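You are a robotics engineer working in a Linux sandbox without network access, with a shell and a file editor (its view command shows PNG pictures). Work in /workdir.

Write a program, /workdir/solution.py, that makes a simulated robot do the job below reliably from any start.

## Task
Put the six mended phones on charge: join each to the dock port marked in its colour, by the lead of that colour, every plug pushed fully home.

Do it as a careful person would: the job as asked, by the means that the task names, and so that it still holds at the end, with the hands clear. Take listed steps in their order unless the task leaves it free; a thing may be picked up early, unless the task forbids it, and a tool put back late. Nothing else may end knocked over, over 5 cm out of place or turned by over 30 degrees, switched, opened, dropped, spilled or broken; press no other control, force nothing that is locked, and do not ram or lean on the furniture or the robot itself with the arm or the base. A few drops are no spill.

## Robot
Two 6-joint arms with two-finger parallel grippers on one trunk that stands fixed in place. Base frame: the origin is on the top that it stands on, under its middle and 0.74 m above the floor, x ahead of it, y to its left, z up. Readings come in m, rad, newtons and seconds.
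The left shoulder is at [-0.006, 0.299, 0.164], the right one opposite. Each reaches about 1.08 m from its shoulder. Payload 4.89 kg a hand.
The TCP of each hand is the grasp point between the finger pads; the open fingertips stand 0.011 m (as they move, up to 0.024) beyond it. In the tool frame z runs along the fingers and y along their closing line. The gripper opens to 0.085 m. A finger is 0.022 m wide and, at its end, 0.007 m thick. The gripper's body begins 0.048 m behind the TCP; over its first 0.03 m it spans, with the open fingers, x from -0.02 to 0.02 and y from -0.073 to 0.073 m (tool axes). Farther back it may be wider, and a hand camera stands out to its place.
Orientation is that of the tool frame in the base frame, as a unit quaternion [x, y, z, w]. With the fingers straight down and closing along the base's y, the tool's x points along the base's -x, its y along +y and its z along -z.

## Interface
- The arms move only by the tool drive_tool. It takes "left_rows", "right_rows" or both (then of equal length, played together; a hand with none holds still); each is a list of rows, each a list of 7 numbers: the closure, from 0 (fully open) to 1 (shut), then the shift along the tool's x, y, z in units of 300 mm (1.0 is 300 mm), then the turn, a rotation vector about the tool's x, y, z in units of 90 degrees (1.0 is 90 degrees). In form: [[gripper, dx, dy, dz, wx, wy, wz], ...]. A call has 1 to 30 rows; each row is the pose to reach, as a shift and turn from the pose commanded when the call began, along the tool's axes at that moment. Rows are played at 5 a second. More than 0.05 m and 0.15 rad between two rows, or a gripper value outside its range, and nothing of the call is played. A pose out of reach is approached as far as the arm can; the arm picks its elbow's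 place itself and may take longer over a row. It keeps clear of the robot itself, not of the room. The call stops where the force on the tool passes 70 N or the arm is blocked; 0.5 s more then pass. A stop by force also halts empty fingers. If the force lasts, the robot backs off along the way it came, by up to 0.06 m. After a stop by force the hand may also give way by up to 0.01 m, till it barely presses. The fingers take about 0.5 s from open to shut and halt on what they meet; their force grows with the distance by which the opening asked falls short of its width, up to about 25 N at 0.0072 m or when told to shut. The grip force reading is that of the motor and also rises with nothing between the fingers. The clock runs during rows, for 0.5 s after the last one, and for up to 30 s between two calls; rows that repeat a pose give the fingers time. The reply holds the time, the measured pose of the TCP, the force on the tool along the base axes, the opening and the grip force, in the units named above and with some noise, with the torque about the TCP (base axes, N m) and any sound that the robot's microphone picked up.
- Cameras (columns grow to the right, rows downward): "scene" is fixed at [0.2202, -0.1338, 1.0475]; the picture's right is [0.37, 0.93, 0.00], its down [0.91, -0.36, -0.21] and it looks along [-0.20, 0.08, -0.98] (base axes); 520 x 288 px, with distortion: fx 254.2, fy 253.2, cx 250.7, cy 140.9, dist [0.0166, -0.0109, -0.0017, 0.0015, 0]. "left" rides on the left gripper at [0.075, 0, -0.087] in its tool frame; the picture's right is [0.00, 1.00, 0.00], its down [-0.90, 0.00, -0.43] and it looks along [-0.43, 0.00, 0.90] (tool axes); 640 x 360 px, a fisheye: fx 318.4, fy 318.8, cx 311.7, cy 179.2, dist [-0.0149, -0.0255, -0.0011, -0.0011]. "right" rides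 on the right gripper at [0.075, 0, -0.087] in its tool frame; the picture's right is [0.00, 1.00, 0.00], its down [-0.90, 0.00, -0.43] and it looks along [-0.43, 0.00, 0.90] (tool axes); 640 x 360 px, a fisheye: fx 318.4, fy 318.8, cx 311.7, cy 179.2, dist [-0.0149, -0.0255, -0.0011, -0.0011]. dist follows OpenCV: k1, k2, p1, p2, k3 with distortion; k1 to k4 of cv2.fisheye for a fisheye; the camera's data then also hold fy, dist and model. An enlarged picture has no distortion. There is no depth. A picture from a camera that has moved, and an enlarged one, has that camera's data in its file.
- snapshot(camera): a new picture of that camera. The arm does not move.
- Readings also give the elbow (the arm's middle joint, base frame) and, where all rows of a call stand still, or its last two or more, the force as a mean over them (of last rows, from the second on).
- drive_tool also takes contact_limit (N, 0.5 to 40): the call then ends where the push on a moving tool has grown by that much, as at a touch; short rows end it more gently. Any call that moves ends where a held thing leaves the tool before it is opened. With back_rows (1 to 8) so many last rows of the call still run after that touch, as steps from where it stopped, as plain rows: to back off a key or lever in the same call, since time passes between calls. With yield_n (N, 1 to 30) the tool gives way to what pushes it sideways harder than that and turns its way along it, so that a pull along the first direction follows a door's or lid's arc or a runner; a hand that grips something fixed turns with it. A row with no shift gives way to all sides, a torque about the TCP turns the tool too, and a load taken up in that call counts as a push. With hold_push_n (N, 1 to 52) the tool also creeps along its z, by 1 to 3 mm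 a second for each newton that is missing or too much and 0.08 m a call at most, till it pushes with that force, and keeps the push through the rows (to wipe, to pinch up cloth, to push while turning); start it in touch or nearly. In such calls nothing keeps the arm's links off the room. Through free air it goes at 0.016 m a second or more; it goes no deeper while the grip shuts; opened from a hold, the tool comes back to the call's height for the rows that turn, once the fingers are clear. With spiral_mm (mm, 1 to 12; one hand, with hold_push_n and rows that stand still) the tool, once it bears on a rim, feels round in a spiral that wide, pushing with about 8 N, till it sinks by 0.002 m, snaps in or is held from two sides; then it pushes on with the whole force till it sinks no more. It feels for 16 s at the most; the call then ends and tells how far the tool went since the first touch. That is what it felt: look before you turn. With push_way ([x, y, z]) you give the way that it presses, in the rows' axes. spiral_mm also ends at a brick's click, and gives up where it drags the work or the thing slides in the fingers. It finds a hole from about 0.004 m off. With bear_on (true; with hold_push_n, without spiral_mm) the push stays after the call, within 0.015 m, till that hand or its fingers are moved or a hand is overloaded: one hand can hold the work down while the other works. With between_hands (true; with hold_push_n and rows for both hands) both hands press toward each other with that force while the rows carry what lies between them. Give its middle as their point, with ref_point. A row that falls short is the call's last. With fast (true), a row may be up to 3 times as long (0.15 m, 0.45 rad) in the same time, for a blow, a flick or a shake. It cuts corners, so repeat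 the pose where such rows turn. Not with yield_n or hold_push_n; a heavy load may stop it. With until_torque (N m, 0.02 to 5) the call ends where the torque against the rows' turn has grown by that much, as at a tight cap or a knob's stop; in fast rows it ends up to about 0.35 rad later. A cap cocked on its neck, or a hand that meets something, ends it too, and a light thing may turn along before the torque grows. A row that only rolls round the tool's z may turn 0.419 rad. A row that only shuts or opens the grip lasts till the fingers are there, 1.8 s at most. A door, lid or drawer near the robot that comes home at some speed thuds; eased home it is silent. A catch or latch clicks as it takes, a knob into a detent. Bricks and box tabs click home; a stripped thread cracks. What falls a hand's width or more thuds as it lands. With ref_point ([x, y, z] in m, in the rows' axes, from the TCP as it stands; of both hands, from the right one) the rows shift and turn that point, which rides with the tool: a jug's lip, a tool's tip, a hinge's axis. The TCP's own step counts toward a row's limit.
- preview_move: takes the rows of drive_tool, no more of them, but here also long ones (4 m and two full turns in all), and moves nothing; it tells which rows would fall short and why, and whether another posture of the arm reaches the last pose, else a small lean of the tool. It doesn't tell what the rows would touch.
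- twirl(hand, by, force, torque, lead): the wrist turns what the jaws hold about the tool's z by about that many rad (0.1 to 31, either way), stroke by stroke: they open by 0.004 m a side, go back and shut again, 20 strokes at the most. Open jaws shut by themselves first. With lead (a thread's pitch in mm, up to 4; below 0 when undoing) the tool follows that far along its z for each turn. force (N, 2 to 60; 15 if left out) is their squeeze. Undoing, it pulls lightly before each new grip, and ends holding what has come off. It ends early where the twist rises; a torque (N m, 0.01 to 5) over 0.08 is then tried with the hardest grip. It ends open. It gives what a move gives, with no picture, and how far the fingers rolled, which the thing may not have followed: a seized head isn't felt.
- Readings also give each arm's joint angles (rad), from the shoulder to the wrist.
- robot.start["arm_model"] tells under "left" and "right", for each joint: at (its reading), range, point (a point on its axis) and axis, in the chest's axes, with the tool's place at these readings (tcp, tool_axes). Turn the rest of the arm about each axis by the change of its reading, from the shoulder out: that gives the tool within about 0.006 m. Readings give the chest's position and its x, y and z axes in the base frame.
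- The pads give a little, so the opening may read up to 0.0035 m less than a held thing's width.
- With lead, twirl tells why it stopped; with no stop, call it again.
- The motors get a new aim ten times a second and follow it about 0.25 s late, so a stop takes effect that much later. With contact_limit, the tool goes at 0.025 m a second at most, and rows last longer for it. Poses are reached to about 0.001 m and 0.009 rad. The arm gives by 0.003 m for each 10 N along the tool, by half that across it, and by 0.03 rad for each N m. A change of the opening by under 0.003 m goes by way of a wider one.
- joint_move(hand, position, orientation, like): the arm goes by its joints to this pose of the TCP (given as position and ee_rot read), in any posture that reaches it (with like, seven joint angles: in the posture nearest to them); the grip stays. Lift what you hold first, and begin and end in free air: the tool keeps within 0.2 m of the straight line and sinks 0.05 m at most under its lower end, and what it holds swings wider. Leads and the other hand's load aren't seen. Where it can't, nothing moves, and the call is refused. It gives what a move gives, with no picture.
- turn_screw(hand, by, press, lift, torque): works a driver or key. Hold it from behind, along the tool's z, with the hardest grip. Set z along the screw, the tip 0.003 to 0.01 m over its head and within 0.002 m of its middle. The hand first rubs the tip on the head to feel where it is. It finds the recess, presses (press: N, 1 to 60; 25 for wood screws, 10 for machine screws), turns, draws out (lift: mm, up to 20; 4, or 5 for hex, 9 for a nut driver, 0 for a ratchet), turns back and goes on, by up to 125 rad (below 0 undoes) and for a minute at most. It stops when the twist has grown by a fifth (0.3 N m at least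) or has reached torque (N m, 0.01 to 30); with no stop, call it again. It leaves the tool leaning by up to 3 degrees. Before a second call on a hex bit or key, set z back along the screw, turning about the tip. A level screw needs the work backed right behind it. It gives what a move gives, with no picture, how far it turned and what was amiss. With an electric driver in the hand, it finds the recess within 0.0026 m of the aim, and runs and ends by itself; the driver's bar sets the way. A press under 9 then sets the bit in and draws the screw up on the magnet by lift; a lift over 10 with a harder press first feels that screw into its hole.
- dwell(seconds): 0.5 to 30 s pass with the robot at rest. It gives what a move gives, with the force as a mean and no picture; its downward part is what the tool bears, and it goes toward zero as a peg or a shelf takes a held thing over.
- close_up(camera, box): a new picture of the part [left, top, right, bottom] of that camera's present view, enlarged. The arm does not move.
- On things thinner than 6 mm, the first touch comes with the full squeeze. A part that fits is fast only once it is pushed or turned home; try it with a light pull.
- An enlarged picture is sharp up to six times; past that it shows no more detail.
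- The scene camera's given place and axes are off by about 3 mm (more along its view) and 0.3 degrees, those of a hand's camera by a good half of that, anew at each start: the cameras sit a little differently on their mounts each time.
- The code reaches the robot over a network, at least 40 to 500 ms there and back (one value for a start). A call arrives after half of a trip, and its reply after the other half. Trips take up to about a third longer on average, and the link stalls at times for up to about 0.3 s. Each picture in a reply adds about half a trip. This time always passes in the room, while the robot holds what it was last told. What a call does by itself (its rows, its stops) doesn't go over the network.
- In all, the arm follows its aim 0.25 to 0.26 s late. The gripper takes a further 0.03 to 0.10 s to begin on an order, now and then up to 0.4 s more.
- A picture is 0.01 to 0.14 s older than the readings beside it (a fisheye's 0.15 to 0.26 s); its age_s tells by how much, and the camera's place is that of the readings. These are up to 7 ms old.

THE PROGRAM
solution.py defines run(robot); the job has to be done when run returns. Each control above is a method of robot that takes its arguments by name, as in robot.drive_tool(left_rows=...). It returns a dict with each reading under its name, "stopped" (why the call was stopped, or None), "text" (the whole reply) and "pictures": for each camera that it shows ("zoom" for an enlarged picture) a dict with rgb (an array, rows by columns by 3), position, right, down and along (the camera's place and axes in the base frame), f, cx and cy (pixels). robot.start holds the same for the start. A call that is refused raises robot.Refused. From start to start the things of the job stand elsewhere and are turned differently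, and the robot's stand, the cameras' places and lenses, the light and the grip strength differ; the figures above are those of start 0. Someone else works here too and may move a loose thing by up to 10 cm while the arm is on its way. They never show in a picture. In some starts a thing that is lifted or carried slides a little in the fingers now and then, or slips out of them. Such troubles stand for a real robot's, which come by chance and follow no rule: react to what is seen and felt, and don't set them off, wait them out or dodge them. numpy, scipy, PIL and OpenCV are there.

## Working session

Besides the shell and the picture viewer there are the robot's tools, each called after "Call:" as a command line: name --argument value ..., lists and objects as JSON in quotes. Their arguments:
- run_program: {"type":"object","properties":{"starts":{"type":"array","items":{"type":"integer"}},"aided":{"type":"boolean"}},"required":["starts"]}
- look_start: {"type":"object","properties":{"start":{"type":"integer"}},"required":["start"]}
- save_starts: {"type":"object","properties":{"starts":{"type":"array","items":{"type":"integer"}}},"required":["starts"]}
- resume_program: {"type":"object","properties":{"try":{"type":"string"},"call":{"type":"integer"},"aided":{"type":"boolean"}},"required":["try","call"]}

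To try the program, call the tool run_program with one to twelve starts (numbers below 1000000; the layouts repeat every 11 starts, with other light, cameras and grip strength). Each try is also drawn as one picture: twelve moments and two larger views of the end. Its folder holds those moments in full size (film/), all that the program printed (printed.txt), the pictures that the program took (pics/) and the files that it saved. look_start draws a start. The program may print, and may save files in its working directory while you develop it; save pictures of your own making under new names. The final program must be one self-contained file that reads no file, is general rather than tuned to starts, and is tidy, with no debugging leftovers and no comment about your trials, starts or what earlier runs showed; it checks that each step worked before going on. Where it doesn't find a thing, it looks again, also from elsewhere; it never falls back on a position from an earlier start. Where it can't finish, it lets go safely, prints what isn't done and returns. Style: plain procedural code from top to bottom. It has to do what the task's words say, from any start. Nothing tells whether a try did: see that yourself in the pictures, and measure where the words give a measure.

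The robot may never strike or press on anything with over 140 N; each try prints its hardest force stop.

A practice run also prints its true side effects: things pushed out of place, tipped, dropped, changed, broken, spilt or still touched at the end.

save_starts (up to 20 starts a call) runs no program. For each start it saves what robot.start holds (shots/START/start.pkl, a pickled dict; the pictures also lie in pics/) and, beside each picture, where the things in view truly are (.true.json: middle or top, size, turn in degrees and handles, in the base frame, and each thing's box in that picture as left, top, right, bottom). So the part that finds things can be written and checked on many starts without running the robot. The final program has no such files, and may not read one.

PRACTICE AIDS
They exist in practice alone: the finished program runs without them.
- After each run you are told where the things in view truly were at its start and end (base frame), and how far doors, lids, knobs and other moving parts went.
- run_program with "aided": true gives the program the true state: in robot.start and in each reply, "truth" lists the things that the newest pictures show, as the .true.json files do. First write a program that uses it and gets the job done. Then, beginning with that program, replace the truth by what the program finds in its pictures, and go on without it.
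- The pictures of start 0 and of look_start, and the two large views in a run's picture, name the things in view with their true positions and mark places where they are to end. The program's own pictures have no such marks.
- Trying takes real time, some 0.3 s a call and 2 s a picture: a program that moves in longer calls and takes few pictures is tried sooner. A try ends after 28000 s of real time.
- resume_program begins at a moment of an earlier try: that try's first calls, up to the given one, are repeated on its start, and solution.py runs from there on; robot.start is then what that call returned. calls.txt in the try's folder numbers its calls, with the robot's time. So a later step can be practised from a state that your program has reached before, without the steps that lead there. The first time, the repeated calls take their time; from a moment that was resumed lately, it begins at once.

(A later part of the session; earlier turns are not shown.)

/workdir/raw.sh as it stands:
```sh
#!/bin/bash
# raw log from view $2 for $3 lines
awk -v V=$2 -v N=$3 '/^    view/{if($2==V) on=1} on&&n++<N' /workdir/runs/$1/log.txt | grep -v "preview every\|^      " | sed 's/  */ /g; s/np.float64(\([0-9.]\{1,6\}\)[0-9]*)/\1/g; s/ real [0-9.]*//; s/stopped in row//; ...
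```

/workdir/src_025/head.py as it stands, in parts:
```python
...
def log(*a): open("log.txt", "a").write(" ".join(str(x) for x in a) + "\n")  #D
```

View /workdir/runs/026_start45/film.png

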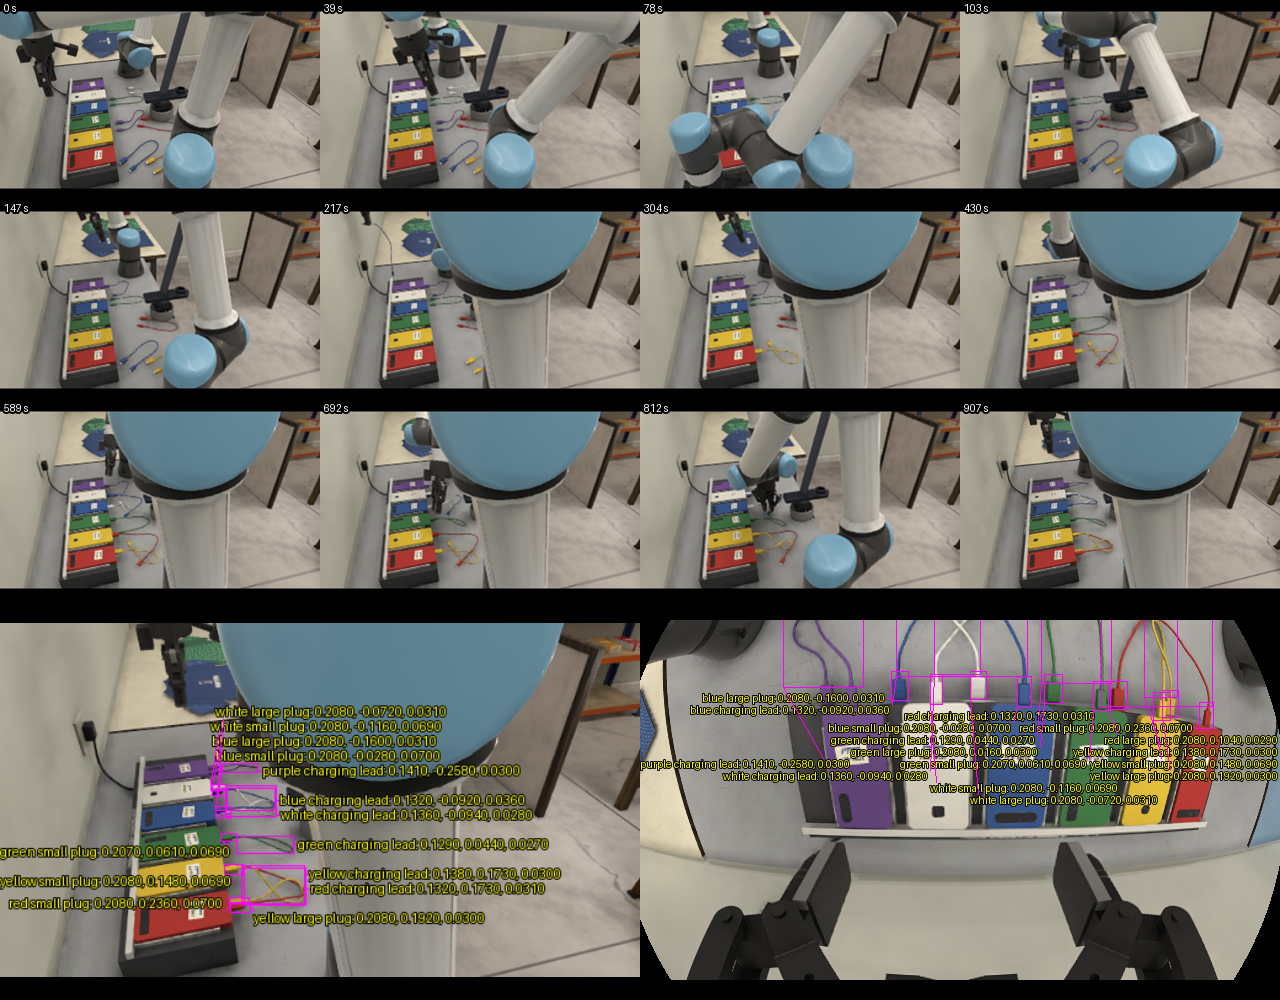

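```bash
cd /workdir && ./raw.sh 026_start45 76 22 200; ./raw.sh 026_start48 34 20 200; cat > t17.py <<'E'
import glob,re,numpy as np,collections,sys
R=collections.defaultdict(list)
for d in sorted(glob.glob('runs/'+sys.argv[1]+'*')):
    L=open(d+'/log.txt').read().split('\n'); want=None
    for l in L:
        if l.startswith('DONE'):
            m=re.findall(r"'(\w+)'",l); want=m[1] if m[2]=='large' and m[3]=='port' else None; hand=m[0][0]
        if want and l.startswith('  lead '+want):
            m=re.search(r"'small', \[(\S+), (\S+)\], (\S+),",l); R[want].append((hand,*(round(float(x)) for x in m.groups())) if m else None); want=None
for c in R: print(c,sorted(R[c],key=str))
E
python t17.py '02[346]' | sed "s/'//g; s/, /,/g"
```

```text
 view 76
 grip []
 r [0.2002 0.0598 0.0924] [ 0. -9. 0.] err [-3.3 0.1 -1. ] F [0.5, 0.6, -0.9] w 0.0119 t 662.2  11 (right hand): TOUCH
 touch [ 3.2 0.1 -1. ]
 r [0.1969 0.0598 0.0923] [ 0. -9. 0.] err [ 2.1 -0. -0.6] F [-10.3, 0.5, -1.8] w 0.0119 t 664.2 
 pushed 11 False [ 5.3 -0. -0.7]
 r [0.199 0.0598 0.0917] [ 0. -8. -0.] err [4.1 0.1 0. ] F [-18.5, 0.8, -0.1] w 0.0119 t 666.2 ['heard: snap']
 pushed 18 True [ 9.4 0.1 -0.7]
 note: regrip
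 r [0.2031 0.0599 0.0917] [ 0. -7. -0.] err [-0.2 0. -0.1] F [-0.6, -0.5, -0.1] w 0.0178 t 667.8 
 r [0.1991 0.0599 0.0917] [ 0. -7. -0.] err [ 6.3 -0.3 0.7] F [-0.6, -0.5, -0.4] w 0.0178 t 669.4 
 r [0.1991 0.0599 0.0917] [ 0. -7. -0.] err [4.2 0.2 0.9] F [1.8, 2.0, 2.0] w 0.0117 t 670.6 
 r [0.1991 0.0599 0.0917] [ 0. -7. -0.] err [7.1 0.6 1.4] F [-22.8, 2.2, 4.7] w 0.0117 t 672.7 
 pushed 22 True [12.5 0.7 0.7]
 r [0.2062 0.0605 0.0931] [ 1. -7. -0.] err [-0.3 -0.1 -0.1] F [-0.9, 0.2, -0.2] w 0.0222 t 674.3 
 r [0.2019 0.0604 0.128 ] [ 0. -7. -0.] err [ 6. -0.4 -1.5] F [-0.5, -0.5, 0.3] w 0.0222 t 676.1 
DONE ('right', 'green', 'small', 'port')
 r [0.2 0.1955 0.3 ] [ 0. 15. 0.] err [ 1.5 -0.3 0. ] F [0.3, -0.4, -0.3] w 0.0848 t 678.6 
 view 77
 r [0.2 0. 0.3] [ 0. 15. 0.] err [-0.7 0.2 -0.3] F [0.8, 0.3, -0.7] w 0.0848 t 681.1 
 view 34
 grip []
 r [0.2018 0.1912 0.0499] [0. 0. 0.] err [-7.3 -0.3 -0.1] F [-0.3, -0.1, 0.5] w 0.0160 t 292.7  10 (right hand): TOUCH
 touch [ 1.7 -0.3 -0.1]
 r [0.1945 0.1913 0.05 ] [0. 0. 0.] err [5.4 0.6 0.1] F [-10.3, 0.2, 1.6] w 0.0160 t 294.7 
 pushed 11 False [7.1 0.7 0.2]
 r [0.1999 0.1919 0.0501] [0. 0. 0.] err [ 4.8 -0.3 0.1] F [-19.2, 2.7, 1.0] w 0.0160 t 296.8 ['heard: snap']
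 pushed 18 True [11.9 0.4 0.3]
 note: regrip
 r [0.2047 0.1916 0.0502] [1. 1. 0.] err [0. 0. 0.] F [0.8, -0.7, -0.1] w 0.0221 t 298.4 
 r [0.2007 0.1916 0.0502] [1. 1. 0.] err [ 5. -0.3 -0.3] F [-5.6, 1.3, -0.1] w 0.0215 t 300.1 
 r [0.2007 0.1916 0.0502] [1. 1. 0.] err [4.9 0.2 0. ] F [-3.5, 0.3, 0.2] w 0.0157 t 301.6 
 r [0.2007 0.1916 0.0502] [1. 1. 0.] err [5. 0.2 0. ] F [-21.1, 0.6, 3.3] w 0.0157 t 303.6 
 pushed 22 True [12.9 0.6 0.3]
 r [0.2057 0.1918 0.0502] [0. 0. 0.] err [-0.4 -0.2 0.2] F [-0.6, -0.7, 0.1] w 0.0261 t 305.3 
 r [0.2013 0.1916 0.128 ] [0. 0. 0.] err [ 7.3 -1.1 -0.4] F [0.5, 0.0, 0.0] w 0.0261 t 307.8 
DONE ('right', 'yellow', 'large', 'port')
 r [0.2 0.1955 0.3 ] [ 0. 15. 0.] err [ 2.6 0.1 -0.6] F [-0.8, -0.7, 0.1] w 0.0850 t 310.2 
 view 35
yellow [(r,155,134,-79),(r,157,133,-78),(r,158,129,-76),(r,158,130,-76),(r,158,131,-76),(r,158,132,-76),(r,159,133,-76),(r,160,133,-76),(r,160,136,-75),(r,160,138,-76),(r,160,139,-75),(r,161,137,-75),(r,161,138,-75),(r,162,138,-72),(r,162,138,-75),(r,162,139,-75),(r,162,139,-75),(r,162,139,-76),(r,163,139,-74),(r,163,139,-74),(r,163,140,-74),(r,163,141,-75),(r,164,138,-74),(r,164,139,-73),(r,164,139,-74),(r,164,141,-71),(r,164,141,-74),(r,164,141,-74),(r,164,142,-73),(r,164,142,-74),(r,165,139,-71),(r,165,141,-72),(r,165,142,-72),(r,165,143,-72),(r,165,144,-73),(r,166,140,-72),(r,166,145,-71),(r,167,143,-72),(r,167,143,-72),(r,170,144,-70)]
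red [(r,144,230,33),(r,144,231,34),(r,145,232,36),(r,145,235,35),(r,145,239,36),(r,146,240,37),(r,146,244,39),(r,147,231,34),(r,148,230,36),(r,148,237,35),(r,148,239,36),(r,149,239,37),(r,149,239,37),(r,149,241,38),(r,150,234,34),(r,150,238,39),(r,150,247,39),(r,152,238,34),(r,152,240,37),(r,153,229,30),(r,153,235,35),(r,153,238,35),(r,153,240,36),(r,153,242,35),(r,153,242,36),(r,153,243,36),(r,154,237,34),(r,154,241,35),(r,154,244,36),(r,155,238,34),(r,155,240,34),(r,155,240,34),(r,156,235,32),(r,156,239,35),(r,156,240,36),(r,156,243,34),(r,158,241,35)]
green [(l,181,85,17),(l,182,70,9),(l,183,72,11),(l,184,78,7),(l,185,73,10),(l,185,73,8),(l,185,78,12),(l,186,73,6),(l,186,73,9),(l,186,74,7),(l,186,76,9),(l,187,70,7),(l,189,68,5),(l,191,64,4),(l,191,67,5),(l,192,64,9),(r,180,77,13),(r,180,78,18),(r,181,68,10),(r,184,68,9),(r,185,75,9),(r,185,78,13),(r,186,72,9),(r,186,73,9),(r,186,76,10),(r,187,73,11),(r,187,73,7),(r,189,74,10),(r,190,61,5),(r,190,68,7),(r,190,69,5),(r,191,66,8),(r,191,74,9),(r,192,63,6),(r,192,66,7),(r,194,64,4),None,None,None]
purple [(l,165,-201,9),(l,165,-207,6),(l,167,-209,3),(l,172,-178,13),(l,174,-180,16),(l,174,-183,15),(l,177,-184,13),(l,178,-200,-11),(l,179,-199,-7),(l,180,-186,10),(l,180,-188,7),(l,180,-201,-8),(l,181,-190,5),(l,181,-191,7),(l,181,-191,7),(l,182,-190,8),(l,182,-192,8),(l,182,-193,9),(l,183,-191,6),(l,183,-192,6),(l,184,-191,7),(l,184,-191,8),(l,184,-192,8),(l,184,-195,5),(l,185,-195,4),(l,185,-197,6),(l,185,-198,2),(l,185,-198,4),(l,185,-199,3),(l,185,-201,0),(l,186,-195,4),(l,186,-199,0),(l,187,-199,1),(l,187,-201,1),(l,187,-203,0),(l,187,-203,0),(l,188,-203,0)]
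white [(l,154,-131,-75),(l,155,-129,-79),(l,155,-130,-76),(l,155,-135,-75),(l,156,-129,-77),(l,157,-131,-74),(l,159,-127,-75),(l,159,-127,-76),(l,159,-129,-76),(l,160,-124,-77),(l,160,-125,-74),(l,160,-126,-74),(l,160,-127,-73),(l,160,-128,-74),(l,161,-123,-78),(l,161,-125,-73),(l,161,-125,-77),(l,161,-126,-79),(l,161,-127,-73),(l,161,-129,-75),(l,162,-128,-73),(l,163,-125,-73),(l,164,-124,-71),(l,164,-124,-72),(l,164,-127,-72),(l,164,-127,-73),(l,165,-120,-70),(l,165,-121,-71),(l,165,-125,-70),(l,166,-123,-69),(l,168,-124,-68),(l,172,-115,-63),(r,152,-127,-84),(r,155,-122,-81),(r,155,-124,-83),(r,160,-121,-78),(r,163,-126,-69),(r,166,-123,-72),(r,166,-123,-73),(r,183,-104,-54)]
blue [(r,139,-15,47),(r,146,-37,42),(r,147,-27,40),(r,147,-37,45),(r,148,-27,39),(r,148,-29,39),(r,149,-25,40),(r,149,-26,38),(r,149,-27,38),(r,149,-28,38),(r,150,-25,38),(r,150,-26,38),(r,150,-26,39),(r,150,-27,38),(r,150,-27,38),(r,150,-27,39),(r,150,-29,38),(r,150,-30,38),(r,150,-30,39),(r,150,-35,42),(r,151,-28,38),(r,151,-29,39),(r,151,-29,39),(r,151,-29,39),(r,151,-30,39),(r,152,-26,39),(r,152,-27,38),(r,152,-28,38),(r,152,-28,40),(r,152,-29,38),(r,152,-29,38),(r,152,-30,38),(r,153,-28,39),(r,153,-29,37)]
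```

```bash
cd /workdir && cat > t18.py <<'E'
import glob,re,numpy as np,collections,sys
R=collections.defaultdict(list)
def err(l): return [float(x) for x in re.search(r'err \[(.*?)\]',l)[1].split()]
def F(l): return eval(re.search(r'F (\[.*?\])',l)[1])
for d in sorted(glob.glob('runs/'+sys.argv[1]+'*')):
    L=open(d+'/log.txt').read().split('\n')
    for i,l in enumerate(L):
        if l.startswith('  pushed') and L[i+3].startswith('DONE'): R[l.split()[1],L[i+3].split("'")[5]].append((err(L[i+1])[0],F(L[i+1])[0],*err(L[i+2]),F(L[i-1])[0]))
for k in R: print(k,len(R[k]),np.percentile(R[k],[0,10,50,90,100],axis=0).T.round(1),sep='\n')
E
python t18.py 026; grep -n "hold_push" runs/026_start45/calls.txt | head -3 | cut -c1-600; grep -A3 -m1 "hold_push" runs/026_start45/calls.txt | cut -c1-500
```

```text
('18', 'large')
67
[[ -0.2  -0.1  -0.1   0.    0. ]
 [ -1.3  -0.7   0.    0.6   1.4]
 [  2.1   4.    4.6   5.3   6.7]
 [ -1.7  -0.9  -0.1   0.8   1.8]
 [ -1.9  -1.2  -0.2   0.7   2.2]
 [-21.1 -19.9 -18.2 -16.9 -14.7]]
('18', 'small')
64
[[ -0.5  -0.3  -0.1   0.    0.1]
 [ -1.   -0.7   0.    0.6   1.2]
 [  3.7   4.4   5.1   6.2   7.4]
 [ -1.2  -0.6   0.    0.8   1.7]
 [ -2.2  -1.   -0.2   1.    2.7]
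 [-21.  -19.3 -17.9 -16.5 -15.7]]
('22', 'small')
2
[[ -0.3  -0.3  -0.2  -0.2  -0.2]
 [ -0.9  -0.8  -0.4   0.1   0.2]
 [  4.9   5.    5.4   5.9   6. ]
 [ -0.7  -0.7  -0.6  -0.4  -0.4]
 [ -1.5  -1.4  -0.9  -0.4  -0.3]
 [-22.8 -22.6 -21.8 -20.9 -20.7]]
('22', 'large')
1
[[ -0.4  -0.4  -0.4  -0.4  -0.4]
 [ -0.6  -0.6  -0.6  -0.6  -0.6]
 [  7.3   7.3   7.3   7.3   7.3]
 [ -1.1  -1.1  -1.1  -1.1  -1.1]
 [ -0.4  -0.4  -0.4  -0.4  -0.4]
 [-21.1 -21.1 -21.1 -21.1 -21.1]]
```

```bash
cd /workdir && cat > t19.py <<'E'
import glob,re
for d in sorted(glob.glob('runs/0[12]*')):
    try: L=open(d+'/log.txt').read().split('\n')
    except: continue
    last=None
    for i,l in enumerate(L):
        if l.startswith('  short'): last=i
        if ('left the tool' in l or 'thud' in l) and last:
            t0=re.search(r' t (\S+)',L[last+1]); t1=re.search(r' t (\S+)',l)
            if t0 and t1: print(d[5:],i-last,round(float(t1[1])-float(t0[1]),1),re.sub(r'\s+',' ',l)[:75],re.search(r'w \S+',l)[0],re.findall(r'in row \d+|heard: \w+',l))
E
python t19.py
```

```text
018_start3 1 0.0  l [ 0.1825 -0.193 0.0272] [ 5. 0. 11.] err [-0.3 -1.1 4. ] F [0.1, 0.0, 0. w 0.0000 ['in row 3']
023_start14 3 4.3  r [ 0.1901 -0.1161 0.0915] [1. 0. 0.] err [-38.4 -1.7 0.2] F [0.7, 0.8, 0. w 0.0000 ['in row 10']
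023_start15 10 26.8  l [ 0.1913 -0.247 0.0505] [-0. -9. 0.] err [4.3 5.6 0.2] F [0.5, -0.4, 1.1 w 0.0001 ['in row 3']
024_start23 7 24.6  l [0.3363 0.3716 0.0386] [0. 0. 0.] err [-0.5 -0.6 12.2] F [0.4, 0.3, -0.6 w 0.0000 ['in row 17']
026_start51 3 4.8  l [0.2432 0.0005 0.403 ] [0. 0. 0.] err [ -63.7 -188.1 -194.5] F [0.9, -0. w 0.0000 ['in row 9']
026_start51 3 4.6  r [0.2249 0.098 0.328 ] [0. 0. 0.] err [ -54.9 127.3 -146.5] F [-0.5, -0.3 w 0.0000 ['in row 9', 'heard: thud']
```

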